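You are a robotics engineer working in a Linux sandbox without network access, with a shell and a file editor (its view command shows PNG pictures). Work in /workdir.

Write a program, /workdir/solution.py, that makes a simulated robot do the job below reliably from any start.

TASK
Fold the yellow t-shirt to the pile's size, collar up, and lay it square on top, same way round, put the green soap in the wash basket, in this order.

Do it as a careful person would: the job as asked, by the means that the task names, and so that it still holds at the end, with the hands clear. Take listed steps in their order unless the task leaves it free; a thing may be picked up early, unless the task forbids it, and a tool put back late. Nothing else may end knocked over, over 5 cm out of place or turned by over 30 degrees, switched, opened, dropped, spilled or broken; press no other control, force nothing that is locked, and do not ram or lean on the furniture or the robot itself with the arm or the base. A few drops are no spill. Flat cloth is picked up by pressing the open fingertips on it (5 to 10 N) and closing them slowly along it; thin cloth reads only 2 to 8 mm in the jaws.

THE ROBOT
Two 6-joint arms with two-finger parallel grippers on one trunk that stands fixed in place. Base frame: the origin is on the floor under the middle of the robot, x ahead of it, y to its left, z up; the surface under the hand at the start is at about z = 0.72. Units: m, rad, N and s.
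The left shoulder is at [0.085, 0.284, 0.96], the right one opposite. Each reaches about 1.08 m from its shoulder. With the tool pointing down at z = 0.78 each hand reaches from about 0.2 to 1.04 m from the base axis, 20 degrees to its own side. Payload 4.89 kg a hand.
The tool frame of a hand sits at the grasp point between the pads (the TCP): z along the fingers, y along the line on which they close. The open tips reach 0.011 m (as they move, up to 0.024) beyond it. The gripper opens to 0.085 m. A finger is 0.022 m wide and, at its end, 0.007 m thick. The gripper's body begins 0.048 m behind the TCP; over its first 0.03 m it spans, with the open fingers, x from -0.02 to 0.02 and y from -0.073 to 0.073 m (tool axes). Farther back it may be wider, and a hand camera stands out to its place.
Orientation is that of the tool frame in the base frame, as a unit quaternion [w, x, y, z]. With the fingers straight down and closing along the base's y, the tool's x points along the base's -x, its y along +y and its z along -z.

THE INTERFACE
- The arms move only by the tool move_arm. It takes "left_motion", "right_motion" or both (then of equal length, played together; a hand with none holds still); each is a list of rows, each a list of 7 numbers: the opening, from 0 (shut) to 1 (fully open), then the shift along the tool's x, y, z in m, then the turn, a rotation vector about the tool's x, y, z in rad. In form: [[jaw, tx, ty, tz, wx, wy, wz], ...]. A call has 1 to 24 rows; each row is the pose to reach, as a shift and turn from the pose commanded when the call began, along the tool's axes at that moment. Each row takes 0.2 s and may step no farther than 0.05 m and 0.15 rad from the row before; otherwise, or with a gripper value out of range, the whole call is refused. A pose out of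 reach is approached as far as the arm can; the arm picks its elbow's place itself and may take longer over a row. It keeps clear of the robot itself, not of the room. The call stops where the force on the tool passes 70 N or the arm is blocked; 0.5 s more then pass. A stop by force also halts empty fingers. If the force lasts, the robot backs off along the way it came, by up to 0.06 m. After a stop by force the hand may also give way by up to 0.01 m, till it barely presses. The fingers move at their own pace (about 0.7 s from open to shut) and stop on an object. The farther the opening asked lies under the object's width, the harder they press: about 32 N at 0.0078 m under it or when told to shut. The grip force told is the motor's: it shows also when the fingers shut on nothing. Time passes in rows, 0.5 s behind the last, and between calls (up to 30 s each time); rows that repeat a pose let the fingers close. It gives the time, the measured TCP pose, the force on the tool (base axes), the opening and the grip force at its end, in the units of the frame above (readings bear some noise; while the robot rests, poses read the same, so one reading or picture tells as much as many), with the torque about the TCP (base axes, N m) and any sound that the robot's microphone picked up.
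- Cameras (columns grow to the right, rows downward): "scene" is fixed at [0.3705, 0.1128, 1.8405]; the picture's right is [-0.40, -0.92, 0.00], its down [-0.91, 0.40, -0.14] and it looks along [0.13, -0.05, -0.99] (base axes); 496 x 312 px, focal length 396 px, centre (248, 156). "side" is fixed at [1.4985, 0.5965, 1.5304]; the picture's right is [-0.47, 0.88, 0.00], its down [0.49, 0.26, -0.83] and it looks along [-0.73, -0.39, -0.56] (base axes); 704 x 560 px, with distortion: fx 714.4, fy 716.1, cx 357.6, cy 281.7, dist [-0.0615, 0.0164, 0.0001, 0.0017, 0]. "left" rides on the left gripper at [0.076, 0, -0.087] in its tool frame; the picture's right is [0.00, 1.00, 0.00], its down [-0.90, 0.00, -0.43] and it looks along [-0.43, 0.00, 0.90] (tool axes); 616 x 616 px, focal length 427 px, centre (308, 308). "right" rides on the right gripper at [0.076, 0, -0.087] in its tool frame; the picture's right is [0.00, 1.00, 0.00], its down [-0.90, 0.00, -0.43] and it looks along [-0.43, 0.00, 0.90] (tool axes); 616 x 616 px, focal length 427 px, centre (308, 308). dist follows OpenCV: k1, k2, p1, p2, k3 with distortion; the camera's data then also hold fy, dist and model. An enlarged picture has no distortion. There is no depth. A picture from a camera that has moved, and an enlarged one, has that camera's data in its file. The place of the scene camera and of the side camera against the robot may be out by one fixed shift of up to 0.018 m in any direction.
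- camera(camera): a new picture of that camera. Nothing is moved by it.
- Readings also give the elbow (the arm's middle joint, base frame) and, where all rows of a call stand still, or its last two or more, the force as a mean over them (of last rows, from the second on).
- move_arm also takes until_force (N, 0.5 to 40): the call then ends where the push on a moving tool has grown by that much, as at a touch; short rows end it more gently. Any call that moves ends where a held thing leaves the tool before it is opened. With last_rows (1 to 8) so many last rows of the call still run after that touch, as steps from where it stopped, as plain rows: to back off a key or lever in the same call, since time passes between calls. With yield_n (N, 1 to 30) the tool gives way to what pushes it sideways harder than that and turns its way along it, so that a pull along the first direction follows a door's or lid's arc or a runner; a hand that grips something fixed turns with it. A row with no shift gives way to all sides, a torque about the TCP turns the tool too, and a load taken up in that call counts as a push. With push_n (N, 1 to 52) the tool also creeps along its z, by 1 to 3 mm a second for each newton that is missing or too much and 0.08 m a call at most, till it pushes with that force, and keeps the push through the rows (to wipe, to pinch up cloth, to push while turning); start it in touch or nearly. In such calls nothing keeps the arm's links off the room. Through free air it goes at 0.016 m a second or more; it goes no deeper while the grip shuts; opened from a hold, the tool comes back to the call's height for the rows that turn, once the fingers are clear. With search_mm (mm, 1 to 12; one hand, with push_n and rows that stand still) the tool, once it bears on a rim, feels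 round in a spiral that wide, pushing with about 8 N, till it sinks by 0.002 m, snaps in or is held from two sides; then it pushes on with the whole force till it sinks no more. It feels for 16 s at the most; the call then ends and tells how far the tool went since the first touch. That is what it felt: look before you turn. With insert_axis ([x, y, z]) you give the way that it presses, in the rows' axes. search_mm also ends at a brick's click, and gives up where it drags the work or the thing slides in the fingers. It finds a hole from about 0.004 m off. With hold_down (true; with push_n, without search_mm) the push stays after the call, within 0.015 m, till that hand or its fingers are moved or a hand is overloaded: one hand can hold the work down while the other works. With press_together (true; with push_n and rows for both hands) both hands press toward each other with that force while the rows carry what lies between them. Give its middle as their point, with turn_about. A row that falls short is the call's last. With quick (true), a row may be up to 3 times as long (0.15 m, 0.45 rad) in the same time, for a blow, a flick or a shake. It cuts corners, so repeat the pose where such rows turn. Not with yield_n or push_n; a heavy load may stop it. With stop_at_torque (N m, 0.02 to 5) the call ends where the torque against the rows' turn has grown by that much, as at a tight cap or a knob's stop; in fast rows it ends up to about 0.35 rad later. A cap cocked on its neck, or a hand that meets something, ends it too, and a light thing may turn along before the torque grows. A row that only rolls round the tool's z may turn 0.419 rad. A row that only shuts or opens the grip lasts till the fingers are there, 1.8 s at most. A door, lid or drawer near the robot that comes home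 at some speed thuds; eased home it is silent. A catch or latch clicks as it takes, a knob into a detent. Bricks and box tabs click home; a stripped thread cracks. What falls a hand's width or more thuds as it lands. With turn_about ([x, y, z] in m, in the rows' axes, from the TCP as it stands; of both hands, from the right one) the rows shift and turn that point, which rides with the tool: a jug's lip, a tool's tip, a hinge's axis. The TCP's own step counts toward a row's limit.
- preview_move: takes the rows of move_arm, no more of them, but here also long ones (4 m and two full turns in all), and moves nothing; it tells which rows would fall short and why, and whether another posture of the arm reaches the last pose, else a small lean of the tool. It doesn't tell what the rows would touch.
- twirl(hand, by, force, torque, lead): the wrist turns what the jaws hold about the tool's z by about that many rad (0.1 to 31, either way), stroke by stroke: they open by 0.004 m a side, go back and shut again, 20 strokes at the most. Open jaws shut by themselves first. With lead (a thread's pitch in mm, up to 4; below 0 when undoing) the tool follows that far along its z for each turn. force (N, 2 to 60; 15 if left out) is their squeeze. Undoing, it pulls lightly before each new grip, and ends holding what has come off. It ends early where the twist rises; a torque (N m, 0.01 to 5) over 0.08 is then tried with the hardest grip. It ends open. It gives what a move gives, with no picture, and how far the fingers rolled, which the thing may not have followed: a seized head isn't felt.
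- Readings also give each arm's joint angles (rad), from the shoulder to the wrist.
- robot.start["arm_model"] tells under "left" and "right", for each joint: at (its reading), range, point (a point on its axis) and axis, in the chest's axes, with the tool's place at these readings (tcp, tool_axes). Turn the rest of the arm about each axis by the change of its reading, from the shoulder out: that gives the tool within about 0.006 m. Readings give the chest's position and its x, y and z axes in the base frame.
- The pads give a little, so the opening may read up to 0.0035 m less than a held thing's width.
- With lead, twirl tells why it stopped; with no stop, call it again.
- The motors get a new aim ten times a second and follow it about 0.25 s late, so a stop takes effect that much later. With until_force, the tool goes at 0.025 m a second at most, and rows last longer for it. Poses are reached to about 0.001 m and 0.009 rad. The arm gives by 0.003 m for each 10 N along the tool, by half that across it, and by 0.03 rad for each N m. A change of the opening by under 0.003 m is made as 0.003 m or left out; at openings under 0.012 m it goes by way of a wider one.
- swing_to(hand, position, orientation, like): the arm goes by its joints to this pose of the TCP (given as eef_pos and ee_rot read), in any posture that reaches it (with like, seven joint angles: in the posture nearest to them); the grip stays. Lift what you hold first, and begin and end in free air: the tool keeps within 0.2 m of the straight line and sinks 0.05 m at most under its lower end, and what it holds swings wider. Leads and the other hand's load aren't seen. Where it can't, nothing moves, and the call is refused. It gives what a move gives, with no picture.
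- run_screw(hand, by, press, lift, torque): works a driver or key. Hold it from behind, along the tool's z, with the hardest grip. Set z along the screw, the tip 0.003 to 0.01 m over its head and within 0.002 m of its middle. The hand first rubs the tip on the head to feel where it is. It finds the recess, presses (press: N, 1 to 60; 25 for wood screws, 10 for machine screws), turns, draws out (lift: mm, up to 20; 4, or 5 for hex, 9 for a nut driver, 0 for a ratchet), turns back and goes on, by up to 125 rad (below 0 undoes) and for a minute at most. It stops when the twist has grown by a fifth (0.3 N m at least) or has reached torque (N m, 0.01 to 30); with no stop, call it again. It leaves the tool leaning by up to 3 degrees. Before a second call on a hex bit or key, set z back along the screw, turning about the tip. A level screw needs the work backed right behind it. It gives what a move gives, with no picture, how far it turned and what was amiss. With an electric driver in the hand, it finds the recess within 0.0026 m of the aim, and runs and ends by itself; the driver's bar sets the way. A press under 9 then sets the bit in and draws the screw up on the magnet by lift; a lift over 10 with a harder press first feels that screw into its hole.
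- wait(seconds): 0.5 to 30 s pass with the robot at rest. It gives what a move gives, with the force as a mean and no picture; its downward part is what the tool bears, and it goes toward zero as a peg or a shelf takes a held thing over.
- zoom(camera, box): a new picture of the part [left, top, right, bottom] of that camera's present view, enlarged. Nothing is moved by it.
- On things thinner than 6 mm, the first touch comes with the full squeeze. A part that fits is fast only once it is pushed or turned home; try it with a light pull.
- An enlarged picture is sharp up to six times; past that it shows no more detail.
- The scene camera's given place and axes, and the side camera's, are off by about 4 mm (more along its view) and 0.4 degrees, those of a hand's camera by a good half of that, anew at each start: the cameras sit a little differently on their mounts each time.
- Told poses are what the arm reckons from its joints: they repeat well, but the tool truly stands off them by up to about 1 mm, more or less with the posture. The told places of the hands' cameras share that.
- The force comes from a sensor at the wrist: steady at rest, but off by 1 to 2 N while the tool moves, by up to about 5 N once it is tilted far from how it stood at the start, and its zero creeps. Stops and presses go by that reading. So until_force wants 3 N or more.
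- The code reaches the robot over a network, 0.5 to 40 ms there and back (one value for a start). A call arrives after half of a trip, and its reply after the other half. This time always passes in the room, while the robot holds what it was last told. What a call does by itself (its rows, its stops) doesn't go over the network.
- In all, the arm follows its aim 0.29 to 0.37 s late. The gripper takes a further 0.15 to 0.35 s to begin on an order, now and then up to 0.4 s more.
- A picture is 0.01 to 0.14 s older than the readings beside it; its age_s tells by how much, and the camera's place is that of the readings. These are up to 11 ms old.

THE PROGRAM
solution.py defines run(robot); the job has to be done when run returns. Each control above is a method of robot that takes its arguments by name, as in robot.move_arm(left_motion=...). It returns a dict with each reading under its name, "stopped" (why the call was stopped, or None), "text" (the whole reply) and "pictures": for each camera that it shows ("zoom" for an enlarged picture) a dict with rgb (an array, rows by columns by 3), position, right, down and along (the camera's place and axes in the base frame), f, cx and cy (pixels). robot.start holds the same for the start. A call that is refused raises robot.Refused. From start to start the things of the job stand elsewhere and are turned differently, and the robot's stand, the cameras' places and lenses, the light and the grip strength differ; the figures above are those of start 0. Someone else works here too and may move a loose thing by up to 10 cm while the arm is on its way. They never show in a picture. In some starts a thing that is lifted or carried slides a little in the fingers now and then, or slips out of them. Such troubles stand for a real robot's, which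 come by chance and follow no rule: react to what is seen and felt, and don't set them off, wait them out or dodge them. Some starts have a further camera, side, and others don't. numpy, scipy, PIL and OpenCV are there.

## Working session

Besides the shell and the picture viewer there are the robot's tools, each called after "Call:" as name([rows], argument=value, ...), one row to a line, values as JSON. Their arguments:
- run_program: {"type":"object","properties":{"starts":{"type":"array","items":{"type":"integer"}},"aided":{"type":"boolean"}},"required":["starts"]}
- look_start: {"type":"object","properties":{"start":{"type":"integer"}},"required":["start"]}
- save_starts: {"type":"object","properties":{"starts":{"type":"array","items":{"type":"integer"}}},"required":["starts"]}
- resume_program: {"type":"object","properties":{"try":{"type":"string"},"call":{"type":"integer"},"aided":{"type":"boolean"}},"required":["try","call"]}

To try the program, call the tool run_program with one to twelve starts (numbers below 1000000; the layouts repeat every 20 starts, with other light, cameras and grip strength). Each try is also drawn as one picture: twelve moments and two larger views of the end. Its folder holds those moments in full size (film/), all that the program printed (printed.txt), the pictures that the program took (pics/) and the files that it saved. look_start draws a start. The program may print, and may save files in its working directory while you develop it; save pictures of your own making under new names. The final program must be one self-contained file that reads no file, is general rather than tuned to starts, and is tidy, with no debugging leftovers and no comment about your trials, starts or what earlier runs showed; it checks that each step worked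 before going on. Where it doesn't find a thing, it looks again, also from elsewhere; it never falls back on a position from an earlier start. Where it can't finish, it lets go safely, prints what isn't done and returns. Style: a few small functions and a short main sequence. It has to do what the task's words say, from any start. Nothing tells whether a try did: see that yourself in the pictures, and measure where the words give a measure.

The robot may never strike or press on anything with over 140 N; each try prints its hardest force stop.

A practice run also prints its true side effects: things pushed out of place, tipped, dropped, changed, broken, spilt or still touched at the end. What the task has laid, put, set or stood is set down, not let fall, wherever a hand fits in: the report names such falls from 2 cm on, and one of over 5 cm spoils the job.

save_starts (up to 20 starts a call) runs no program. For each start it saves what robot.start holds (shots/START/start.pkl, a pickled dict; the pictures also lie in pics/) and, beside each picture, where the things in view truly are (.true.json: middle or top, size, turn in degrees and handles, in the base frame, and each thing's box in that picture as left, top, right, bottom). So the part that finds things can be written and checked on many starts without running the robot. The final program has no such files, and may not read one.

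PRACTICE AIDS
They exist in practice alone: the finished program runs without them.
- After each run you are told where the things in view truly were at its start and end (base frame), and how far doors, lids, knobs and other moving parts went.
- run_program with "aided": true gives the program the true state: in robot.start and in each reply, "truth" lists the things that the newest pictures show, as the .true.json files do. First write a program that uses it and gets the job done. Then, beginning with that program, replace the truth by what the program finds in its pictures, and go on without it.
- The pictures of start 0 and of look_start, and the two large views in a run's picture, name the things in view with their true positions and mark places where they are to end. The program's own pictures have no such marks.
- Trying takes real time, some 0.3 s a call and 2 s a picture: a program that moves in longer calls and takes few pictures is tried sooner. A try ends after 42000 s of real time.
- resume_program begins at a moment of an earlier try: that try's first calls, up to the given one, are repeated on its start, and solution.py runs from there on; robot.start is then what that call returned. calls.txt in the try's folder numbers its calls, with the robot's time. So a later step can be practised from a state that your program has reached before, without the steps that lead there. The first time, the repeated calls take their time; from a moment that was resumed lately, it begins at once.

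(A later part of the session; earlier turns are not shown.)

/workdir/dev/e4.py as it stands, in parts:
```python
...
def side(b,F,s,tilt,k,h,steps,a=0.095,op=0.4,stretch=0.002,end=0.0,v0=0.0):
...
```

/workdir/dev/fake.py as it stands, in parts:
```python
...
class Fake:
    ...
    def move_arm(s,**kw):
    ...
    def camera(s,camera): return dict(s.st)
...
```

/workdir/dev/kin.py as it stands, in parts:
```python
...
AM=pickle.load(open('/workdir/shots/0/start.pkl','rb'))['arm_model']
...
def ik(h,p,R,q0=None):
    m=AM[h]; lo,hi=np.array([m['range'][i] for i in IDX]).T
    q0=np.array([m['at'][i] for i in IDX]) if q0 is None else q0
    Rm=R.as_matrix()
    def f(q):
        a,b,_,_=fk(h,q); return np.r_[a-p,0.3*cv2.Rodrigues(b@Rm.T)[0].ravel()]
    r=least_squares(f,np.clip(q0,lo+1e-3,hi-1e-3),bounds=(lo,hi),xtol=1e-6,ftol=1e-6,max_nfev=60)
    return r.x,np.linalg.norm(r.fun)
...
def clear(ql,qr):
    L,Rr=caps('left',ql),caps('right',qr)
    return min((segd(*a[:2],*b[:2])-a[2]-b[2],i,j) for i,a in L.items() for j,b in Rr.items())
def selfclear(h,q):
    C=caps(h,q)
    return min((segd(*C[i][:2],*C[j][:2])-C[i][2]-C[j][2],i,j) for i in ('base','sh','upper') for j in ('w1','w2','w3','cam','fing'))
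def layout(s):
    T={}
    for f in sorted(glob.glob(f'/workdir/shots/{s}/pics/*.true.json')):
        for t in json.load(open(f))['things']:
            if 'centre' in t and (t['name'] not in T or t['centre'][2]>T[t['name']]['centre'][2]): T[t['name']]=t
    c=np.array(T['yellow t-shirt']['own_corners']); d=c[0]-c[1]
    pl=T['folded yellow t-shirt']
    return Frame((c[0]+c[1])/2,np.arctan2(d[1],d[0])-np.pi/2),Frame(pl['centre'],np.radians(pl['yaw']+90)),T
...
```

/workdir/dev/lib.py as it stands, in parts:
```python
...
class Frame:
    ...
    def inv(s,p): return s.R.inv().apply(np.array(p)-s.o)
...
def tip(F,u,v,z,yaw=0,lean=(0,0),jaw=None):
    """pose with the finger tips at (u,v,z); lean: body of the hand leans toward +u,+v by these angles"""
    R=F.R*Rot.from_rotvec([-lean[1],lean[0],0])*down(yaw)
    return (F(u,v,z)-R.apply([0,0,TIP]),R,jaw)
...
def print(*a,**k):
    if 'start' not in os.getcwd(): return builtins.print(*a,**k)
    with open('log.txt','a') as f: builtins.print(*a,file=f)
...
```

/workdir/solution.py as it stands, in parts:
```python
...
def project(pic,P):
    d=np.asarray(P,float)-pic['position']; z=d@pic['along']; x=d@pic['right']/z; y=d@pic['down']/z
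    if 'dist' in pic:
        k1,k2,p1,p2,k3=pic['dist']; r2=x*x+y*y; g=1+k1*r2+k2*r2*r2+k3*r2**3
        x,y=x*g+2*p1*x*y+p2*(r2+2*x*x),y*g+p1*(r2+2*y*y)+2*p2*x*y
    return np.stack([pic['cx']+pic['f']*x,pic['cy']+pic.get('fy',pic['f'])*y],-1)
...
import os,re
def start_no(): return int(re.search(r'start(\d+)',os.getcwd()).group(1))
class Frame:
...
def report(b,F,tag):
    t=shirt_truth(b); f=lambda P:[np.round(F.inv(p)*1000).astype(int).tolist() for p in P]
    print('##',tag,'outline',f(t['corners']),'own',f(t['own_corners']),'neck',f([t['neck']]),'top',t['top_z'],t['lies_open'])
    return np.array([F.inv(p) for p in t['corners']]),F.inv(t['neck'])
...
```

```bash
cd /workdir; cat > dev/k4.py <<'E'
from kin import *
import sys
Q=np.pi/2
def ck(ps):
    ql,el=ik('left',*ps['left'][:2]); qr,er=ik('right',*ps['right'][:2])
    if max(el,er)>0.002: return ' R%2.0f'%(max(el,er)*1e3)
    return '%4.0f'%(1e3*min(clear(ql,qr)[0],selfclear('right',qr)[0],selfclear('left',ql)[0]))
for n in map(int,sys.argv[1:]):
    F,G,T=layout(n); out=[]
    for s in (1,-1):
        far,near=('left','right') if s>0 else ('right','left'); v0=0 if s>0 else 0.03
        P=lambda v,z,t,tn,lu=0:{far:tip(F,0.39,v0+s*v,z,0,(0,s*t)),near:tip(F,0.03,v0+s*v,z,0,(lu,s*tn))}
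        out.append(' '.join([ck(P(0.09,0,0,0)),ck(P(-0.08,0.17,0,0)),ck(P(-0.08,0.17,0.2,0.2)),'/']+[ck(P(0.1,0.015,0.6,tn,lu)) for tn,lu in ((0.6,0),(0.3,0),(0,0),(0.6,0.3),(0.3,0.3))]))
    print('%2d'%n,np.round(F.o[:2],2),' | '.join(out),flush=True)
E
cd dev; (python k4.py 0 1 2 3 4 5 6 7 8 9 > /tmp/a.txt &); python k4.py 10 11 12 13 14 15 16 17 18 19 > /tmp/b.txt; sleep 5; cat /tmp/a.txt /tmp/b.txt
python - <<'E'
import pickle,numpy as np
for s in range(20):
    d=pickle.load(open(f'/workdir/shots/{s}/start.pkl','rb'))
    print(s,[(c,p['rgb'].shape[:2],round(p['f']),'dist' in p) for c,p in d['pictures'].items()],np.round(d['left_eef_pos'],2),np.round(d['right_eef_pos'],2),np.round(d['chest position'],3) if 'chest position' in d else None)
print(d.keys())
E
```

```text
 0 [0.3  0.05]  117  135  116 /   49   74  108   96  108 |  163  179  157 /  105  121  178  100  121
 1 [ 0.27 -0.02]  140  166  145 /   70   88  139   97  115 |  136  163  143 /   65   83  134   97  114
 2 [ 0.35 -0.02]  142  150  128 /   86  108  155   97  115 |  132  135  113 /   82  103  145   97  112
 3 [ 0.33 -0.01]  138  144  124 /   80  101  146   97  113 |  141  150  128 /   82  103  150   97  114
 4 [0.27 0.04]  112  148  127 /   37   60  100   85  109 |  163  172  162 /   95  113  172  100  121
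 5 [ 0.37 -0.06]  139  151  129 /  100  119  167   98  117 |  126  125  105 /   73   98  134   91  110
 6 [ 0.4  -0.05]  126  R 8  125 /   97  115  163   98  116 |  123  123  101 /   77  101  137   87  111
 7 [ 0.22 -0.07]  162  156  175 /   74   99  163  100  122 |  101  164  137 /   19   37   85   65   98
 8 [ 0.2 -0. ]  121  176  152 /   42   54  111   82  113 |  136  173  176 /   35   60  127   79  115
 9 [0.38 0.04]  122  119   99 /   71   96  128   86  109 |  139  R 3  135 /  105  122  173   99  119
10 [ 0.37 -0.02]  135  141  118 /   87  109  153   97  114 |  133  138  115 /   84  106  149   97  113
11 [ 0.34 -0.01]  136  141  119 /   81  102  145   97  113 |  142  150  129 /   84  105  152   97  115
12 [0.32 0.03]  126  136  117 /   61   85  123   97  110 |  153  165  142 /   99  116  169   99  118
13 [ 0.37 -0.07]  142  153  135 /  106  123  173   99  119 |  123  121  101 /   69   95  127   87  109
14 [0.27 0.08]   97  138  114 /   24   51   79   77   95 |  176  156  171 /  108  132  193  102  126
15 [ 0.24 -0.01]  132  164  144 /   60   75  127   97  113 |  140  180  159 /   60   77  135   94  116
16 [ 0.38 -0.01]  129  134  111 /   84  106  148   94  113 |  133  142  118 /   89  110  155   97  114
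17 [ 0.27 -0.05]  151  168  146 /   89  104  158   98  117 |  123  159  139 /   45   67  115   87  111
18 [0.32 0.03]  126  136  117 /   61   85  123   97  110 |  153  165  142 /   99  116  169   99  118
19 [ 0.38 -0.07]  140  R 5  137 /  107  124  176   99  119 |  120  115   95 /   71   96  127   83  109
0 [('scene', (312, 496), 396, False), ('right', (616, 616), 427, False), ('left', (616, 616), 427, False), ('side', (560, 704), 714, True)] [0.65 0.39 1.04] [ 0.65 -0.19  1.01] [-0.   -0.    0.96]
1 [('scene', (312, 496), 268, False), ('right', (616, 616), 427, False), ('left', (616, 616), 427, False), ('side', (560, 704), 584, True)] [0.53 0.18 0.98] [ 0.67 -0.25  0.96] [0.   0.   0.96]
2 [('scene', (312, 496), 264, False), ('right', (616, 616), 427, False), ('left', (616, 616), 427, False), ('side', (560, 704), 517, True)] [0.63 0.32 0.98] [ 0.67 -0.21  0.99] [-0.   -0.    0.96]
3 [('scene', (312, 496), 293, False), ('right', (616, 616), 427, False), ('left', (616, 616), 427, False), ('side', (560, 704), 714, True)] [0.69 0.29 0.97] [ 0.57 -0.22  0.96] [ 0.   -0.    0.96]
4 [('scene', (312, 496), 248, False), ('right', (616, 616), 427, False), ('left', (616, 616), 427, False), ('side', (560, 704), 580, True)] [0.65 0.35 0.96] [ 0.51 -0.22  1.01] [ 0.   -0.    0.96]
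5 [('scene', (312, 496), 367, False), ('right', (616, 616), 427, False), ('left', (616, 616), 427, False), ('side', (560, 704), 510, True)] [0.66 0.14 1.  ] [ 0.61 -0.28  1.05] [0.   0.   0.96]
6 [('scene', (312, 496), 429, False), ('right', (616, 616), 427, False), ('left', (616, 616), 427, False), ('side', (560, 704), 498, True)] [0.59 0.19 1.03] [ 0.61 -0.28  1.04] [ 0.   -0.    0.96]
7 [('scene', (312, 496), 392, False), ('right', (616, 616), 427, False), ('left', (616, 616), 427, False), ('side', (560, 704), 714, True)] [0.59 0.26 1.06] [ 0.61 -0.26  1.  ] [0.   0.   0.96]
8 [('scene', (312, 496), 243, False), ('right', (616, 616), 427, False), ('left', (616, 616), 427, False), ('side', (560, 704), 514, True)] [0.53 0.19 0.97] [ 0.67 -0.26  0.99] [0.   0.   0.96]
9 [('scene', (312, 496), 320, False), ('right', (616, 616), 427, False), ('left', (616, 616), 427, False), ('side', (560, 704), 590, True)] [0.57 0.27 1.06] [ 0.43 -0.59  0.97] [-0.    0.    0.96]
10 [('scene', (312, 496), 373, False), ('right', (616, 616), 427, False), ('left', (616, 616), 427, False), ('side', (560, 704), 510, True)] [0.57 0.18 0.99] [ 0.57 -0.31  1.02] [-0.   -0.    0.96]
11 [('scene', (312, 496), 260, False), ('right', (616, 616), 427, False), ('left', (616, 616), 427, False), ('side', (560, 704), 714, True)] [0.69 0.34 1.02] [ 0.58 -0.27  0.98] [ 0.   -0.    0.96]
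12 [('scene', (312, 496), 276, False), ('right', (616, 616), 427, False), ('left', (616, 616), 427, False), ('side', (560, 704), 525, True)] [0.71 0.33 1.01] [ 0.69 -0.23  1.03] [ 0.   -0.    0.96]
13 [('scene', (312, 496), 321, False), ('right', (616, 616), 427, False), ('left', (616, 616), 427, False), ('side', (560, 704), 620, True)] [0.64 0.18 1.06] [ 0.69 -0.36  1.05] [-0.    0.    0.96]
14 [('scene', (312, 496), 429, False), ('right', (616, 616), 427, False), ('left', (616, 616), 427, False), ('side', (560, 704), 534, True)] [0.64 0.37 1.02] [ 0.54 -0.15  1.02] [ 0.   -0.    0.96]
15 [('scene', (312, 496), 266, False), ('right', (616, 616), 427, False), ('left', (616, 616), 427, False), ('side', (560, 704), 658, True)] [0.65 0.3  0.97] [ 0.57 -0.26  1.03] [-0.    0.    0.96]
16 [('scene', (312, 496), 331, False), ('right', (616, 616), 427, False), ('left', (616, 616), 427, False), ('side', (560, 704), 714, True)] [0.69 0.33 1.  ] [ 0.57 -0.2   1.06] [-0.    0.    0.96]
17 [('scene', (312, 496), 298, False), ('right', (616, 616), 427, False), ('left', (616, 616), 427, False), ('side', (560, 704), 703, True)] [0.54 0.15 1.01] [ 0.39 -0.65  0.96] [ 0.   -0.    0.96]
18 [('scene', (312, 496), 279, False), ('right', (616, 616), 427, False), ('left', (616, 616), 427, False), ('side', (560, 704), 714, True)] [0.66 0.29 0.97] [ 0.59 -0.15  1.05] [-0.    0.    0.96]
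19 [('scene', (312, 496), 359, False), ('right', (616, 616), 427, False), ('left', (616, 616), 427, False), ('side', (560, 704), 636, True)] [0.68 0.19 1.02] [ 0.55 -0.36  1.03] [-0.    0.    0.96]
dict_keys(['stopped', 'text', 'time_s', 'left_eef_pos', 'left_ee_rot', 'left_force', 'left_moment', 'left_opening', 'left_gripper_force', 'left_joint angles', 'left_elbow', 'right_eef_pos', 'right_ee_rot', 'right_force', 'right_moment', 'right_opening', 'right_gripper_force', 'right_joint angles', 'right_elbow', 'chest position', 'chest axes', 'pictures', 'arm_model'])
```

```bash
cd /workdir; cat runs/006_start198/pics/031_right.json | head -c 900; echo; grep -l dist runs/*/pics/*_left.json runs/*/pics/*_right.json | head; cd dev; python - <<'E'
from kin import *
print([np.round(r,2).tolist() for r in AM['left']['range']])
for n in range(20):
    F,G,T=layout(n); so=T.get('green soap'); b=T.get('wash basket')
    print(n,'soap',np.round(so['centre'][:2],2),'in pile frame',np.round(G.inv(so['centre'])[:2],2),'yaw',so['yaw'],'basket',np.round(b['centre'][:2],2),b['yaw'], 'u_far_edge~',round(F.o[0]+0.63,2))
print(T['folded yellow t-shirt'])
E
```

```text
{"position": [0.5586, 0.0462, 1.0811], "right": [0.0011, 1.0, 0.0021], "down": [0.9044, -0.0018, 0.4267], "along": [0.4267, 0.0015, -0.9044], "f": 427.4, "cx": 308.0, "cy": 308.0, "age_s": 0.104}
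[[-2.97, 2.97], [-1.66, 1.95], [0.0, 0.0], [0.03, 2.86], [-1.15, 4.76], [-2.97, 2.97], [-3.05, 3.05]]
0 soap [ 0.66 -0.29] in pile frame [ 0.27 -0.03] yaw -152.0 basket [0.59 0.43] -90.0 u_far_edge~ 0.93
1 soap [ 0.65 -0.33] in pile frame [0.24 0.14] yaw -21.0 basket [0.59 0.38] -90.0 u_far_edge~ 0.9
2 soap [ 0.75 -0.36] in pile frame [0.23 0.19] yaw -34.0 basket [0.64 0.38] -90.0 u_far_edge~ 0.98
3 soap [ 0.74 -0.34] in pile frame [0.19 0.18] yaw -96.0 basket [0.64 0.38] -90.0 u_far_edge~ 0.96
4 soap [ 0.64 -0.36] in pile frame [0.23 0.05] yaw -80.0 basket [0.59 0.43] -90.0 u_far_edge~ 0.9
5 soap [ 0.86 -0.45] in pile frame [0.34 0.02] yaw 48.0 basket [0.69 0.33] -90.0 u_far_edge~ 1.0
6 soap [ 0.81 -0.52] in pile frame [ 0.23 -0.06] yaw -113.0 basket [0.69 0.33] -90.0 u_far_edge~ 1.03
7 soap [ 0.71 -0.35] in pile frame [0.4  0.08] yaw 144.0 basket [0.54 0.33] -90.0 u_far_edge~ 0.85
8 soap [ 0.75 -0.36] in pile frame [0.31 0.07] yaw 90.0 basket [0.54 0.38] -90.0 u_far_edge~ 0.83
9 soap [ 0.89 -0.32] in pile frame [ 0.35 -0.03] yaw 24.0 basket [0.69 0.43] -90.0 u_far_edge~ 1.01
10 soap [ 0.73 -0.39] in pile frame [0.23 0.06] yaw -100.0 basket [0.69 0.38] -90.0 u_far_edge~ 1.0
11 soap [ 0.7  -0.39] in pile frame [0.22 0.03] yaw -60.0 basket [0.69 0.38] -90.0 u_far_edge~ 0.97
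12 soap [ 0.86 -0.27] in pile frame [ 0.36 -0.07] yaw -164.0 basket [0.64 0.43] -90.0 u_far_edge~ 0.95
13 soap [ 0.73 -0.42] in pile frame [0.23 0.01] yaw 163.0 basket [0.69 0.33] -90.0 u_far_edge~ 1.0
14 soap [ 0.74 -0.18] in pile frame [0.25 0.13] yaw 24.0 basket [0.59 0.48] -90.0 u_far_edge~ 0.9
15 soap [ 0.74 -0.35] in pile frame [0.29 0.02] yaw 94.0 basket [0.54 0.38] -90.0 u_far_edge~ 0.87
16 soap [ 0.7  -0.33] in pile frame [0.21 0.08] yaw -149.0 basket [0.69 0.38] -90.0 u_far_edge~ 1.01
17 soap [ 0.8  -0.45] in pile frame [ 0.32 -0.07] yaw -138.0 basket [0.59 0.33] -90.0 u_far_edge~ 0.9
18 soap [ 0.75 -0.32] in pile frame [0.31 0.04] yaw -105.0 basket [0.64 0.43] -90.0 u_far_edge~ 0.95
19 soap [ 0.73 -0.4 ] in pile frame [0.23 0.04] yaw 127.0 basket [0.69 0.33] -90.0 u_far_edge~ 1.01
{'name': 'folded yellow t-shirt', 'centre': [0.498, -0.437, 0.751], 'size': [0.189, 0.229, 0.021], 'yaw': -91.0, 'tilt': 0, 'foot_top_z': [0.741, 0.762]}
```

View /workdir/runs/006_start198/pics/018_right.png

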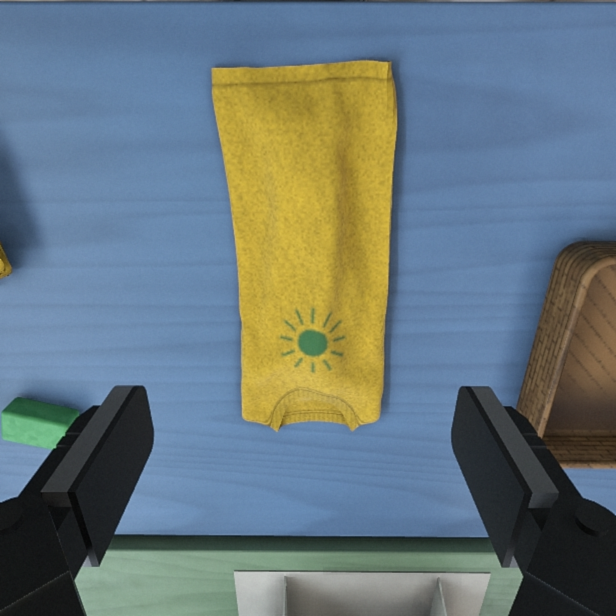

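```bash
mkdir -p /workdir/dev && cd /workdir && cat > dev/main.py <<'E'
"""Fold the yellow t-shirt onto its pile, then put the green soap in the wash basket.

The shirt lies face up, so every fold goes under: two hands pinch the fold line, lift it until
the part beyond hangs free, and lay it back. The last fold is laid straight onto the pile.
"""
from collections import namedtuple

import cv2
import numpy as np
from scipy.spatial import cKDTree
from scipy.spatial.transform import Rotation
from scipy.stats import theilslopes

HANDS = ('left', 'right')
SIDE = {'left': 1, 'right': -1}
OTHER = {'left': 'right', 'right': 'left'}
TABLE = 0.72          # height of the table top
OPEN = 0.085          # widest opening of the jaws
TIPS = 0.024          # how far the nearly shut fingers reach beyond the TCP
CAMERA = np.array([0.076, 0.0, -0.087])   # a hand camera's place in the tool frame
SHEET = 0.0016        # what one pinched sheet of cloth reads in the jaws
SIDE_PINCH = 0.05     # opening from which a side fold is pinched up
SIDE_PRESS = 8.0
HALF_PINCH = 0.06     # the same for the fold across the strip
HALF_PRESS = 10.0
HALF_INSET = 0.038
HALF_LEAN = 0.1
NARROWER = 0.012
VIEWPOINTS = [(0.52, 0.0), (0.45, -0.4), (0.75, -0.35), (0.62, 0.4), (0.75, 0.0), (0.35, 0.3)]

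Pose = namedtuple('Pose', 'position rotation')
Shirt = namedtuple('Shirt', 'frame outline')
Pile = namedtuple('Pile', 'frame length width height')
Box = namedtuple('Box', 'frame length width')


class Unfinished(Exception):
    """A step could not be done."""


class Frame:
    """Axes on the table: u along a thing, v to its left, z up from the table top."""

    def __init__(self, origin=(0.0, 0.0), yaw=0.0):
        self.origin, self.yaw = np.array(origin, float), yaw
        self.axes = np.array([[np.cos(yaw), np.sin(yaw)], [-np.sin(yaw), np.cos(yaw)]])

    def base(self, points):
        return self.origin + np.asarray(points) @ self.axes

    def local(self, points):
        return (np.asarray(points) - self.origin) @ self.axes.T

    def pose(self, u, v, z, turn=0.0, lean=(0.0, 0.0)):
        """Fingertips at (u, v, z), closing along v but for `turn`; the hand leans to +u and +v."""
        rotation = (Rotation.from_euler('z', self.yaw) * Rotation.from_rotvec([-lean[1], lean[0], 0])
                    * Rotation.from_euler('yz', [np.pi, turn]))
        return Pose(np.append(self.base([u, v]), TABLE + z) - rotation.apply([0, 0, TIPS]), rotation)


def drawn_back(pose, distance):
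    return Pose(pose.position - pose.rotation.apply([0, 0, distance]), pose.rotation)


# ---------------------------------------------------------------- moving

class Arms:
    """Moves the hands through waypoints, each a dict from hand to pose."""

    def __init__(self, robot):
        self.robot, self.state = robot, robot.start
        self.jaw = {hand: OPEN for hand in HANDS}

    def pose(self, hand):
        return Pose(np.array(self.state[hand + '_eef_pos']),
                    Rotation.from_quat(np.roll(self.state[hand + '_ee_rot'], -1)))

    def opening(self, hand):
        return self.state[hand + '_opening']

    def motion(self, track):
        """The rows that take the hands from where they are along `track`."""
        rows = {}
        for hand in track[0]:
            position, rotation = self.pose(hand)
            back = rotation.inv()
            rows[hand + '_motion'] = [
                [self.jaw[hand] / OPEN, *back.apply(point[hand].position - position).tolist(),
                 *(back * point[hand].rotation).as_rotvec().tolist()] for point in track]
        return rows

    def reaches(self, *waypoints):
        return 'fall short' not in self.robot.preview_move(**self.motion(waypoints))['text']

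    def next_rows(self, waypoints, step):
        """Up to one call's worth of even steps, and the waypoints that are left after them."""
        here, track = {hand: self.pose(hand) for hand in waypoints[0]}, []
        for index, goal in enumerate(waypoints):
            shift = {h: goal[h].position - here[h].position for h in here}
            turn = {h: (here[h].rotation.inv() * goal[h].rotation).as_rotvec() for h in here}
            count = 1 + int(max(max(np.linalg.norm(shift[h]) / step, np.linalg.norm(turn[h]) / 0.14)
                                for h in here))
            for share in np.arange(1, count + 1) / count:
                if len(track) == 24:
                    return track, waypoints[index:]
                track.append({h: Pose(here[h].position + share * shift[h],
                                      here[h].rotation * Rotation.from_rotvec(share * turn[h]))
                              for h in here})
            here = goal
        return track, ()

    def try_move(self, *waypoints, step=0.048, jaw=None, **options):
        """Moves, and returns why the robot stopped early, if it did."""
        if jaw is not None:
            self.jaw.update(dict.fromkeys(waypoints[0], jaw))
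        while waypoints:
            track, waypoints = self.next_rows(waypoints, step)
            self.state = self.robot.move_arm(**self.motion(track), **options)
            if self.state['stopped']:
                return self.state['stopped']
        return None

    def move(self, *waypoints, **options):
        stopped = self.try_move(*waypoints, **options)
        if stopped:
            raise Unfinished(stopped)

    def grip(self, hands, openings, **options):
        """Takes the jaws through these openings while the hands stay where they are."""
        rows = [[float(opening) / OPEN, 0, 0, 0, 0, 0, 0] for opening in openings]
        self.state = self.robot.move_arm(**{hand + '_motion': rows for hand in hands}, **options)
        self.jaw.update(dict.fromkeys(hands, float(openings[-1])))


def aside(hand):
    """A place on the hand's own side, out of the other's way and view."""
    return Frame().pose(0.5, 0.45 * SIDE[hand], 0.3)


# ---------------------------------------------------------------- seeing

def colour_masks(rgb):
    """Masks of the yellow cloth, the brown basket and what is green."""
    hsv = cv2.cvtColor(cv2.GaussianBlur(rgb, (3, 3), 0).astype(np.float32) / 255, cv2.COLOR_RGB2HSV)
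    hue, saturation, value = np.moveaxis(hsv, -1, 0)
    cloth = (hue > 36) & (hue < 70) & (saturation > 0.5) & (value > 0.35)
    divide = np.clip(np.median(hue[cloth]) - 10, 32, 42) if cloth.sum() > 3000 else 38
    return {'yellow': (hue > divide) & (hue < 72) & (saturation > 0.42) & (value > 0.12),
            'brown': (hue > 5) & (hue <= divide) & (saturation > 0.3) & (value > 0.08),
            'green': (hue > 90) & (hue < 170) & (saturation > 0.25) & (value > 0.15)}


def on_plane(picture, pixels, height):
    """Where the rays through these pixels meet the level `height` above the table."""
    x, y = ((pixels + 0.5 - [picture['cx'], picture['cy']]) / picture['f']).T
    rays = np.outer(x, picture['right']) + np.outer(y, picture['down']) + picture['along']
    eye = np.array(picture['position'])
    return eye[:2] + rays[:, :2] * ((TABLE + height - eye[2]) / rays[:, 2:])


def in_full_view(picture, pixels):
    """Whether a contour keeps clear of the picture's border and of the open fingers."""
    rows, columns = picture['rgb'].shape[:2]
    x, y = ((pixels - [picture['cx'], picture['cy']]) / picture['f']).T
    return (pixels.min() > 1 and (pixels < [columns - 2, rows - 2]).all()
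            and not ((y > 0.16) & (np.abs(x) > 0.31)).any())


def patches(picture, colour, height, area):
    """(outline on the table, whether it is seen whole) of each patch whose area is in range."""
    masks = colour_masks(picture['rgb'])
    mask = cv2.morphologyEx(masks[colour].astype(np.uint8), cv2.MORPH_OPEN, np.ones((3, 3), np.uint8))
    found = []
    for contour in cv2.findContours(mask, cv2.RETR_EXTERNAL, cv2.CHAIN_APPROX_NONE)[0]:
        pixels = contour[:, 0]
        outline, whole = on_plane(picture, pixels, height), in_full_view(picture, pixels)
        if not area[0] * (1 if whole else 0.4) < cv2.contourArea(outline.astype(np.float32)) < area[1]:
            continue
        rim = cv2.drawContours(np.zeros_like(mask), [contour], -1, 1, 9) > 0
        if colour == 'yellow' or masks['yellow'][rim].mean() < 0.25:     # else it is a print on a shirt
            found.append((outline, whole))
    return found


def view_pose(spot, height):
    """A pose whose camera has `spot` in the middle of its free field, from `height` above it."""
    back = 0.0 if height < 0.5 else 0.2
    rotation = Frame().pose(0, 0, 0, lean=(0.21 - 0.85 * np.arctan2(back, height), 0)).rotation
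    return Pose(np.array([spot[0] - back, spot[1], TABLE + height]) - rotation.apply(CAMERA), rotation)


def look(arms, spot, height):
    """A picture from above `spot`, taken by the hand on that side."""
    hand = 'left' if spot[1] > -0.13 else 'right'
    spot = np.array(spot, float)
    for _ in range(8):
        if arms.reaches({hand: view_pose(spot, height), OTHER[hand]: aside(OTHER[hand])}):
            break
        spot += 0.15 * (np.array([0.55, 0.3 * SIDE[hand]]) - spot)
    arms.move({hand: view_pose(spot, height), OTHER[hand]: aside(OTHER[hand])}, jaw=OPEN)
    return arms.robot.camera(camera=hand)['pictures'][hand]


def find(arms, name, guess, colour, top, area, distance):
    """The outline of a thing, looked for at `guess`, and elsewhere if it is not there."""
    for spot in [guess] + sorted(VIEWPOINTS, key=lambda point: np.linalg.norm(np.subtract(point, guess))):
        for _ in range(3):
            found = patches(look(arms, spot, top + distance), colour, top, area)
            if not found:
                break
            outline, whole = min(found, key=lambda patch: np.linalg.norm(middle(patch[0]) - spot))
            if whole and np.linalg.norm(middle(outline) - spot) < 0.15 * distance:
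                return outline
            spot = middle(outline)
    raise Unfinished(f'the {name} was not found')


def middle(outline):
    return (outline.min(axis=0) + outline.max(axis=0)) / 2


def span(points, u):
    """The right and left edge of an outline at `u`."""
    v = points[np.abs(points[:, 0] - u) < 0.006, 1]
    return np.array([v.min(), v.max()])


def fit_box(outline):
    """The smallest rectangle round an outline; its u runs along it, away from the robot."""
    corners = cv2.boxPoints(cv2.minAreaRect(outline.astype(np.float32))).astype(float)
    short, long = sorted((corners[1] - corners[0], corners[2] - corners[1]), key=np.linalg.norm)
    yaw = (np.arctan2(long[1], long[0]) + np.pi / 2) % np.pi - np.pi / 2
    return Box(Frame(corners.mean(axis=0), yaw), np.linalg.norm(long), np.linalg.norm(short))


def fit_shirt(outline, yaw=0.0):
    """A symmetric outline in its own frame: u runs up its middle line from the near end."""
    frame = Frame(middle(outline), yaw)
    for _ in range(4):
        points = frame.local(outline)
        u = np.arange(points[:, 0].min() + 0.035, points[:, 0].max() - 0.05, 0.005)
        v = np.array([span(points, at).mean() for at in u])
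        slope = theilslopes(v, u)[0]
        frame = Frame(frame.base([0, np.median(v - slope * u)]), frame.yaw + np.arctan(slope))
    points = frame.local(outline)
    near_end = np.median(points[(np.abs(points[:, 1]) < 0.07) & (points[:, 0] < 0), 0])
    frame = Frame(frame.base([near_end, 0]), frame.yaw)
    return Shirt(frame, frame.local(outline))


def follow(frame, template, outline):
    """The frame in which `template` lies on `outline`, and the share of it that does."""
    tree = cKDTree(outline)
    for reach in np.geomspace(0.06, 0.005, 40):
        distance, nearest = tree.query(frame.base(template))
        close = distance <= max(reach, np.median(distance))
        ours, theirs = template[close], outline[nearest[close]]
        moments = (ours - ours.mean(axis=0)).T @ (theirs - theirs.mean(axis=0))
        yaw = np.arctan2(moments[0, 1] - moments[1, 0], np.trace(moments))
        frame = Frame(theirs.mean(axis=0) - Frame(yaw=yaw).base(ours.mean(axis=0)), yaw)
    return frame, np.mean(distance < 0.01)


def find_cloth(arms, guess):
    return find(arms, 't-shirt', guess, 'yellow', 0.006, (0.06, 0.25), 0.55)


def find_pile(arms, guess, height):
    outline = find(arms, 'pile', guess, 'yellow', height, (0.028, 0.075), 0.42)
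    box = fit_box(outline)
    frame, points = fit_shirt(outline, box.frame.yaw)
    length = points[:, 0].max()
    width = np.median([np.ptp(span(points, u)) for u in np.linspace(0.2, 0.8, 9) * length])
    return Pile(Frame(frame.base([length / 2, 0]), frame.yaw), length, width, height)


def measure_pile(arms):
    """Finds the pile, feels how high it is, and measures it at that height."""
    frame = find_pile(arms, VIEWPOINTS[1], 0.04).frame
    arms.move({'right': frame.pose(0, 0, 0.16)}, {'right': frame.pose(0, 0, 0.08)}, jaw=0.03)
    if not arms.try_move({'right': frame.pose(0, 0, 0.005)}, until_force=4):
        raise Unfinished('the top of the pile was not felt')
    height = arms.pose('right').position[2] - TIPS - TABLE
    arms.move({'right': frame.pose(0, 0, 0.16)})
    return find_pile(arms, frame.origin, height)


# ---------------------------------------------------------------- folding

def pinch(arms, poses, opening, force, sheets):
    """Presses the open fingertips on the cloth and draws them together, until each hand holds."""
    for attempt in range(4):
        arms.move({hand: drawn_back(pose, 0.004) for hand, pose in poses.items()}, jaw=opening)
        arms.grip(poses, [opening] * 6, push_n=force)
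        arms.grip(poses, np.arange(opening - 0.0036, 0.0125, -0.0036), push_n=force)
        arms.grip(poses, [0.0])
        needed = sheets if attempt < 2 else 1
        poses = {hand: pose for hand, pose in poses.items() if arms.opening(hand) < (needed - 0.3) * SHEET}
        if not poses:
            return
        arms.grip(poses, [opening])
        arms.move({hand: drawn_back(pose, 0.012) for hand, pose in poses.items()})
        opening, force = min(opening + 0.007, OPEN), force + 1.5
    raise Unfinished('the cloth could not be pinched up')


def let_go(arms, opening=0.035):
    arms.grip(HANDS, [opening])
    arms.move({hand: drawn_back(arms.pose(hand), 0.05) for hand in HANDS}, step=0.03)


def fold_side(arms, shirt, side, line, lift):
    """Folds under what lies beyond `line` on the left (side 1) or right (-1) of the shirt."""
    far, near = HANDS[::side]
    beside = shirt.outline[np.abs(side * shirt.outline[:, 1] - line - SIDE_PINCH / 2) < 0.004]
    along = {far: beside[:, 0].max() - 0.018, near: 0.028}

    def hands(v, z, tilt=0.0):
        return {far: shirt.frame.pose(along[far], side * v, z, lean=(0, side * tilt)),
                near: shirt.frame.pose(along[near], side * v, z, lean=(0.4 * tilt, 0.7 * side * tilt))}

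    apart = {hand: shirt.frame.pose(along[hand], side * line + 0.14 * SIDE[hand], 0.18) for hand in HANDS}
    arms.move(apart, hands(line, 0.07), hands(line, 0.025), jaw=SIDE_PINCH)
    pinch(arms, hands(line, 0.004), SIDE_PINCH, SIDE_PRESS, 2)
    arms.move(hands(line - 0.01, 0.025), hands(line - lift - 0.01, lift, 0.3),
              hands(line - lift - 0.01, lift, 0.3), hands(line + (0.015 if side > 0 else 0.005), 0.016, 0.6), step=0.027)
    let_go(arms)
    arms.move(hands(line, 0.12), apart)


def fold_sides(arms, shirt, width):
    """Folds both sides under, and returns the strip that is left."""
    line = width / 2 + 0.005
    lift = shirt.outline[:, 1].max() - line - SIDE_PINCH / 2 + 0.03
    fold_side(arms, shirt, 1, line, lift)
    centre = shirt.frame.base([shirt.outline[:, 0].max() / 2, 0])
    outline = find_cloth(arms, centre)
    frame, fit = follow(shirt.frame, shirt.outline[shirt.outline[:, 1] < 0.03], outline)
    if fit < 0.6:
        raise Unfinished('the shirt does not lie flat after the first fold')
    fold_side(arms, Shirt(frame, shirt.outline), -1, line, min(lift, 2 * line - SIDE_PINCH / 2 - 0.01))
    return fit_shirt(find_cloth(arms, centre), frame.yaw)


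def pair(frame, u, v, z, half, lean=0.0, left_lean=HALF_LEAN):
    """Both hands side by side across a strip, closing along it, their cameras outward."""
    return {'left': frame.pose(u, v + half, z, -np.pi / 2, (lean, left_lean)),
            'right': frame.pose(u, v - half, z, np.pi / 2, (lean, -HALF_LEAN))}


def first_in_reach(arms, before, choices):
    for choice in choices:
        if arms.reaches(*before, choice):
            return choice
    raise Unfinished('the pile is out of reach')


def fold_onto_pile(arms, strip, pile):
    """Lifts the strip by its middle and lays it, the hem half under, on the pile."""
    upper = pile.length - 0.008
    fold = strip.outline[:, 0].max() - upper
    edges = span(strip.outline, fold)
    v, half = edges.mean(), np.ptp(edges) / 2 - HALF_INSET
    hanging = upper - HALF_PINCH / 2
    high = pile.height + hanging + 0.03
    end = -pile.length / 2 + HALF_PINCH / 2 - 0.006
    start = end + hanging + 0.025

    arms.move(pair(strip.frame, fold, v, 0.18, 0.14), pair(strip.frame, fold, v, 0.08, half),
              pair(strip.frame, fold, v, 0.035, half), jaw=HALF_PINCH)
    lifted = pair(strip.frame, fold, v, high, half)
    above = first_in_reach(arms, [lifted], (pair(pile.frame, start, 0, high, half, -0.4, out)
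                                            for out in (HALF_LEAN, 0.3, 0.5, 0.7)))
    leans = [(lean, out) for lean in (-0.4, -0.1, 0.2, 0.4, 0.6, 0.8) for out in (HALF_LEAN, 0.4)]
    lean = next((lean for lean in leans if arms.reaches(
        lifted, above, pair(pile.frame, end - 0.025, 0, pile.height + 0.02, half, *lean))), leans[-1])
    touching = {hand: Pose(pose.position - [0, 0, 0.03], pose.rotation) for hand, pose in above.items()}

    pinch(arms, pair(strip.frame, fold, v, 0.01, half), HALF_PINCH, HALF_PRESS, 2)
    arms.move(pair(strip.frame, fold, v, 0.03, half), lifted, step=0.035)
    arms.move(above, step=0.035)
    arms.move(touching, pair(pile.frame, end, 0, pile.height + 0.02, half, *lean), step=0.025)
    let_go(arms, 0.04)
    arms.move(pair(pile.frame, 0, 0.04, 0.22, 0.13))


def check_stack(arms, pile):
    """Prints it if the folded shirt does not lie square on the pile."""
    points = pile.frame.local(find(arms, 'pile', pile.frame.origin, 'yellow', pile.height + 0.015, (0.028, 0.12), 0.42))
    over = (np.abs(points).max(axis=0) - [pile.length / 2, pile.width / 2]).max()
    if over > 0.02:
        print(f'Not done well: the folded shirt stands {100 * over:.1f} cm over the edge of the pile.')


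# ---------------------------------------------------------------- the soap

def find_soap(arms, guess):
    return fit_box(find(arms, 'soap', guess, 'green', 0.036, (0.0015, 0.009), 0.27))


def find_basket(arms, guess):
    return fit_box(find(arms, 'wash basket', guess, 'brown', 0.06, (0.035, 0.1), 0.42))


def pick_soap(arms, hand, soap):
    """Takes the soap across its width; False if it was not there to take."""
    arms.move({hand: soap.frame.pose(0, 0, 0.12), OTHER[hand]: aside(OTHER[hand])},
              {hand: soap.frame.pose(0, 0, 0.05), OTHER[hand]: aside(OTHER[hand])}, jaw=OPEN)
    found = patches(arms.robot.camera(camera=hand)['pictures'][hand], 'green', 0.036, (0.0015, 0.012))
    there = any(np.linalg.norm(middle(outline) - soap.frame.origin) < 0.025 for outline, _ in found)
    if there and not arms.try_move({hand: soap.frame.pose(0, 0, 0.005)}, until_force=6):
        arms.grip([hand], [0.0])
        if holds_soap(arms, hand):
            return True
        arms.grip([hand], [OPEN])
    arms.move({hand: drawn_back(arms.pose(hand), 0.1)})
    return False


def holds_soap(arms, hand):
    return arms.opening(hand) > 0.025


def set_down(arms, hand, soap, spot, rim):
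    """Carries the soap low over the table, over a rim that high, and sets it down; False if it slipped out."""
    there = Frame(spot, soap.frame.yaw)
    way = spot - soap.frame.origin
    before_rim = Frame(spot - way * min(1.0, 0.24 / np.linalg.norm(way)), soap.frame.yaw)
    route = [soap.frame.pose(0, 0, 0.025), before_rim.pose(0, 0, 0.025), before_rim.pose(0, 0, rim + 0.03),
             there.pose(0, 0, rim + 0.03), there.pose(0, 0, 0.03)]
    carried = not arms.try_move(*({hand: pose} for pose in route), step=0.035) and holds_soap(arms, hand)
    if holds_soap(arms, hand):
        position, rotation = arms.pose(hand)
        arms.try_move({hand: Pose(np.append(position[:2], TABLE + TIPS + 0.002), rotation)}, until_force=4)
    arms.grip([hand], [OPEN])
    arms.move({hand: drawn_back(arms.pose(hand), 0.12)})
    return carried


def lies_in(basket, soap):
    return (np.abs(basket.frame.local(soap.frame.origin)) < [basket.length / 2, basket.width / 2]).all()


def put_soap_in_basket(arms, relay):
    """The left hand sets the soap in the basket; what it cannot reach, the right brings to `relay`."""
    guess, basket_spot, set_in = VIEWPOINTS[2], VIEWPOINTS[3], False
    for _ in range(10):
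        basket = find_basket(arms, basket_spot)
        basket_spot = basket.frame.origin
        soap = find_soap(arms, guess)
        guess = soap.frame.origin
        if set_in and lies_in(basket, soap):
            return
        hand = 'left' if guess[1] > -0.13 and arms.reaches({'left': soap.frame.pose(0, 0, 0.005)}) else 'right'
        if pick_soap(arms, hand, soap):
            carried = set_down(arms, hand, soap, *((basket_spot, 0.06) if hand == 'left' else (relay, 0.0)))
            set_in, guess = carried and hand == 'left', arms.pose(hand).position[:2]
    raise Unfinished('the soap could not be carried to the basket')


# ---------------------------------------------------------------- the job

def let_go_safely(arms):
    """Lowers what is held until it touches, opens the hands and takes them away."""
    for hand in HANDS:
        position, rotation = arms.pose(hand)
        if arms.jaw[hand] == 0.0 and arms.opening(hand) > SHEET / 2:
            arms.try_move({hand: Pose(np.append(position[:2], TABLE + TIPS + 0.01), rotation)}, until_force=4)
    arms.grip(HANDS, [OPEN])
    arms.try_move({hand: drawn_back(arms.pose(hand), 0.1) for hand in HANDS})
    arms.try_move({hand: aside(hand) for hand in HANDS})


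def run(robot):
    arms = Arms(robot)
    to_do = ['folding the t-shirt onto the pile', 'putting the soap in the wash basket']
    try:
        pile = measure_pile(arms)
        shirt = fit_shirt(find_cloth(arms, VIEWPOINTS[0]))
        strip = fold_sides(arms, shirt, pile.width - NARROWER)
        pile = find_pile(arms, pile.frame.origin, pile.height)
        fold_onto_pile(arms, strip, pile)
        check_stack(arms, pile)
        to_do.pop(0)
        put_soap_in_basket(arms, np.array([0.7, shirt.frame.origin[1]]))
        arms.move({hand: aside(hand) for hand in HANDS})
    except (Unfinished, robot.Refused) as reason:
        print(f'Not done: {" and ".join(to_do)} ({reason}).')
        let_go_safely(arms)
E
python - <<'E'
import sys; sys.path.insert(0,'/workdir/dev')
import main as M, lib, numpy as np
a=M.Frame((0.3,0.1),0.2).pose(0.1,0.05,0.1,0.7,(0.2,0.3)); b=lib.tip(lib.Frame((0.3,0.1),0.2),0.1,0.05,0.1,0.7,(0.2,0.3))
print(a.position-b[0],(a.rotation.inv()*b[1]).magnitude())
E
```

```text
[ 0.00000000e+00 -2.77555756e-17  0.00000000e+00] 9.739201700399851e-17
```

```bash
cd /workdir && cat > dev/log.py <<'E'


# ================= dev overlay
import os,re,sys,time,builtins
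T0=time.time()
def start_no(): return int(re.search(r'start(\d+)',os.getcwd()).group(1))
def note(*a):
    if 'start' not in os.getcwd(): return builtins.print(*a) if os.environ.get('V') else None
    with open('log.txt','a') as f: builtins.print(*a,file=f)
def mm(x): return np.round(np.array(x,float)*1000).astype(int).tolist()
class Spy:
    def __init__(s,r):
        s.r=r; s.start=r.start; s.Refused=r.Refused; s.truth={}; s.take(r.start); s.n=0; s.npre=0
    def take(s,rep):
        T={}
        for t in rep.get('truth') or []:
            if 'centre' in t and (t['name'] not in T or t['centre'][2]>T[t['name']]['centre'][2]): T[t['name']]=t
        s.truth.update(T)
    def move_arm(s,**k):
        L=s.r.move_arm(**k); s.n+=1; f=sys._getframe(1); names=[]
        while f and len(names)<5: names.append(f.f_code.co_name); f=f.f_back
        names=[n for n in names if n not in('try_move','move','run','main_run','<module>','w')][:2]
        note('m','<'.join(names),{x:y for x,y in k.items() if 'motion' not in x} or '','t=%.1f w=%.0f'%(L['time_s'],time.time()-T0),*['| %s %s F=%s o=%.1f g=%.0f'%(h[0],mm(L[h+'_eef_pos']),L[h+'_force'],1e3*L[h+'_opening'],L[h+'_gripper_force']) for h in HANDS if h+'_motion' in k],'STOP '+L['stopped'] if L['stopped'] else '')
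        return L
    def preview_move(s,**k):
        L=s.r.preview_move(**k); note('  pre',L['text'][:230].replace('\n',' ')) if 'fall short' in L['text'] else None; return L
    def camera(s,camera):
        L=s.r.camera(camera=camera); s.take(L); return L
    def zoom_at(s,c,P,rad):
        pic=s.start['pictures'].get(c) or s.start['pictures'].get('scene')
        if c not in s.start['pictures']: c='scene'
        d=np.array(P)-pic['position']; z=d@pic['along']; u=pic['cx']+pic['f']*(d@pic['right'])/z; v=pic['cy']+pic['f']*(d@pic['down'])/z; k=rad*pic['f']/z
        H,W=pic['rgb'].shape[:2]
        try: s.take(s.r.zoom(camera=c,box=[int(max(0,u-k)),int(max(0,v-k)),int(min(W,u+k)),int(min(H,v+k))]))
        except s.Refused as e: note('zoom refused',e)
def true_shirt(S):
    c=np.array(S.truth['yellow t-shirt']['own_corners']); d=c[0]-c[1]; return Frame(((c[0]+c[1])/2)[:2],np.arctan2(d[1],d[0])-np.pi/2)
def true_pile(S):
    p=S.truth['folded yellow t-shirt']; return Frame(p['centre'][:2],np.radians(p['yaw']+90))
def diff(a,b): return 'du,dv %s dyaw %.1f'%(mm(b.local(a.origin)),np.degrees(a.yaw-b.yaw))
def report(S,F,tag):
    t=S.truth.get('yellow t-shirt')
    if not t: return
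    f=lambda P:[mm([*F.local(p[:2]),p[2]-TABLE]) for p in P]
    note('##',tag,'outline',f(t['corners']),'own',f(t['own_corners']),'neck',f([t['neck']]),'top',t['top_z'],t['lies_open'])
E
cat > dev/s1.py <<'E'
def run(robot):
    S=Spy(robot); arms=Arms(S)
    pile=measure_pile(arms); note('## pile',diff(pile.frame,true_pile(S)),mm(pile[1:]))
    shirt=fit_shirt(find_cloth(arms,VIEWPOINTS[0])); o=shirt.outline
    note('## shirt',diff(shirt.frame,true_shirt(S)),mm([o[:,0].max(),*span(o,0.1),o[:,1].min(),o[:,1].max()]))
    for side in (1,-1):
        far,near=HANDS[::side]; v0=0 if side>0 else 0.028
        H=lambda v,z,t=0:{far:shirt.frame.pose(0.39,v0+side*v,z,lean=(0,side*t)),near:shirt.frame.pose(0.028,v0+side*v,z,lean=(0.4*t,0.7*side*t))}
        apart={h:shirt.frame.pose({far:0.39,near:0.028}[h],v0+side*0.092+0.14*SIDE[h],0.18) for h in HANDS}
        note('## side',side,arms.reaches(apart,H(0.092,0.07),H(0.092,0.0),H(-0.09,0.17,0.3),H(0.11,0.016,0.6),H(0.092,0.12),apart))
    lifted=pair(shirt.frame,0.225,0.015,0.26,0.05)
    ok=[out for out in (0.1,0.3,0.5,0.7) if arms.reaches(lifted,pair(pile.frame,0.125,0,0.26,0.05,-0.4,out))]; note('## above',ok)
    if ok:
        above=pair(pile.frame,0.125,0,0.26,0.05,-0.4,ok[0])
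        for du in (0,0.025):
            note('## end',du,[(l,out) for l in (-0.4,-0.1,0.2,0.4,0.6) for out in (0.1,0.4) if arms.reaches(lifted,above,pair(pile.frame,-0.09-du,0,0.062,0.05,l,out))])
    b=find_basket(arms,VIEWPOINTS[3]); t=S.truth['wash basket']; note('## basket',diff(b.frame,Frame(t['centre'][:2],0)),mm(b[1:]))
    s=find_soap(arms,VIEWPOINTS[2]); t=S.truth['green soap']; note('## soap',diff(s.frame,Frame(t['centre'][:2],np.radians((t['yaw']+90)%180-90))),mm(s[1:]))
    note('## pick',pick_soap(arms,'right',s)); 
    note('## put',set_down(arms,'right',s,s.frame.origin+[0.0,0.03],0.0)); S.camera('right')
E
cat dev/main.py dev/log.py dev/s1.py > solution.py
cat > dev/fake2.py <<'E'
"""kinematic stand-in with flat-colour pictures"""
import sys,os; sys.path.insert(0,'/workdir/dev')
import kin,lib,fake,cv2,numpy as np
from scipy.spatial.transform import Rotation as Rot
HALF=[(0,0.1665),(0.265,0.1665),(0.25,0.207),(0.346,0.258),(0.385,0.17),(0.43,0.072),(0.45,0.055),(0.434,0.03)]
class Fake2(fake.Fake):
    def __init__(s,n):
        super().__init__(n); s.F,s.G,s.T=kin.layout(n%20); s.P=np.array(HALF+[(u,-v) for u,v in HALF[::-1]]); s.rel=0; s.held={h:False for h in kin.HANDS}
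        s.soap=np.array(s.T['green soap']['centre']); s.minclear=1
    def move_arm(s,**kw):
        if 'until_force' in kw:
            h=[h for h in kin.HANDS if h+'_motion' in kw][0]; p,R=s.pose(h); floor=0.786 if s.rel==0 and np.linalg.norm(p[:2]-s.G.o[:2])<0.1 else (0.75 if s.held[h] else 0)
            end=(p+R.apply(kw[h+'_motion'][-1][1:4]))
            if end[2]<floor:
                r=super().move_arm(**{h+'_motion':kw[h+'_motion']}); s.st[h+'_eef_pos']=[end[0],end[1],floor]; r=dict(s.st); r['stopped']='force'
                if s.held[h]: s.st[h+'_opening']=r[h+'_opening']=0.05
                return r
        super().move_arm(**kw); was=any(s.held.values())
        for h in kin.HANDS:
            if h+'_motion' in kw:
                now=kw[h+'_motion'][-1][0]==0; p=np.array(s.st[h+'_eef_pos'])
                if now and (s.held[h]=='soap' or np.linalg.norm(p-s.soap)<0.03): now='soap'; s.soap=p*[1,1,0]+[0,0,0.738]; s.st[h+'_opening']=0.05
                if s.held[h]=='soap': was=False
                s.held[h]=now
        if was and not any(s.held.values()):
            s.rel+=1
            if s.rel==1: s.P[:,1]=np.minimum(s.P[:,1],0.088); s.P[:,1]+=0.028
            if s.rel==2: s.P[:,1]=np.maximum(s.P[:,1],-0.06); s.P[:,1]-=0.02
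        return dict(s.st)
    def preview_move(s,**kw):
        q=dict(s.q); M={h:kw[h+'_motion'] for h in kin.HANDS if h+'_motion' in kw}
        for i in range(len(next(iter(M.values())))):
            for h,rows in M.items():
                p,R=s.pose(h); q[h],e=kin.ik(h,p+R.apply(rows[i][1:4]),R*Rot.from_rotvec(rows[i][4:]),q[h])
                if e>0.002: return {'text':'would fall short: reach'}
            if min(kin.clear(q['left'],q['right'])[0],kin.selfclear('right',q['right'])[0])<0.035: return {'text':'would fall short: near'}
        return {'text':'ok'}
    def camera(s,camera):
        p,R=s.pose(camera); pic=dict(position=p+R.apply([0.076,0,-0.087]),right=R.apply([0,1,0]),down=R.apply([-0.9044,0,-0.4267]),along=R.apply([-0.4267,0,0.9044]),f=427.4,cx=308,cy=308)
        im=np.zeros((616,616,3),np.uint8); im[:]=(100,135,185)
        def poly(P,c):
            P=np.array(P)
            if ((P-pic['position'])@pic['along']).min()>0.02: cv2.fillPoly(im,[np.round((lib.project(pic,P)-0.5)*8).astype(np.int32)],c,shift=3)
        rect=lambda F,a,b,z:[F(u*a/2,v*b/2,z) for u,v in((1,1),(1,-1),(-1,-1),(-1,1))]
        if s.rel<3: poly([s.F(u,v,0.003) for u,v in s.P],(215,180,40))
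        poly(rect(s.G,0.229,0.189,0.042),(215,180,40)); poly(rect(lib.Frame(s.T['wash basket']['centre'],0),0.28,0.22,0.06),(130,95,60))
        poly(rect(lib.Frame(s.soap,np.radians(s.T['green soap']['yaw'])),0.085,0.05,0.036),(80,170,100))
        pic['rgb']=im; return {**s.st,'pictures':{camera:pic}}
    def zoom(s,camera,box): return {'pictures':{'zoom':None}}
if __name__=='__main__':
    src=open(os.environ.get('SRC','/workdir/solution.py')).read()
    for n in map(int,sys.argv[1:]):
        g={}; exec(src,g); g['start_no']=lambda:n; R=Fake2(n); print('layout',n); g['run'](R); print('  t=%.0f'%R.st['time_s'],'calls',R.n,'soap',np.round(R.soap,2),flush=True)
E
V=1 timeout 500 python dev/fake2.py 7 | grep -vE '^m |^  pre'; SRC=dev/main.py timeout 500 python dev/fake2.py 7 6
```

```text
layout 7
## pile du,dv [0, 0] dyaw 0.0 [229, 190, 42]
## shirt du,dv [0, 0] dyaw 0.0 [446, -166, 166, -255, 256]
## side 1 True
## side -1 True
## above [0.3, 0.5, 0.7]
## end 0 [(0.6, 0.4)]
## end 0.025 [(0.6, 0.4)]
## basket du,dv [0, 0] dyaw 0.0 [279, 219]
## soap du,dv [0, 0] dyaw -0.2 [86, 51]
## pick True
## put True
  t=25 calls 19 soap [ 0.71 -0.32  0.74]
layout 7
  call 30 move 124 err 0  clear 38 ('w3', 'w3')
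  call 31 move 124 err 0  clear 39 ('w3', 'w3')
  call 32 pinch 294 err 0  clear 39 ('w3', 'w3')
  call 33 pinch 295 err 0  clear 39 ('w3', 'w3')
  call 34 pinch 296 err 0  clear 39 ('w3', 'w3')
  call 35 move 124 err 0  clear 38 ('w3', 'w3')
  call 36 move 124 err 0  clear 42 ('w3', 'w3')
  call 37 move 124 err 0  clear 44 ('w3', 'w1')
  call 40 move 124 err 0  clear 24 ('fing', 'upper')
  t=111 calls 64 soap [0.54 0.33 0.74]
layout 6
  call 30 move 124 err 0  clear 39 ('w3', 'w3')
  call 31 move 124 err 0  clear 39 ('w3', 'w3')
  call 32 pinch 294 err 0  clear 39 ('w3', 'w3')
  call 33 pinch 295 err 0  clear 39 ('w3', 'w3')
  call 34 pinch 296 err 0  clear 39 ('w3', 'w3')
  call 35 move 124 err 0  clear 39 ('w3', 'w3')
  t=116 calls 64 soap [0.69 0.33 0.74]
```

```bash
cd /workdir && python - <<'E'
s=open('dev/main.py').read()
s=s.replace("    arms.move(pair(pile.frame, 0, 0.04, 0.22, 0.13))\n","    arms.move(above)\n")
open('dev/main.py','w').write(s)
E
cat dev/main.py dev/log.py dev/s1.py > solution.py
```

```text
(no output)
```

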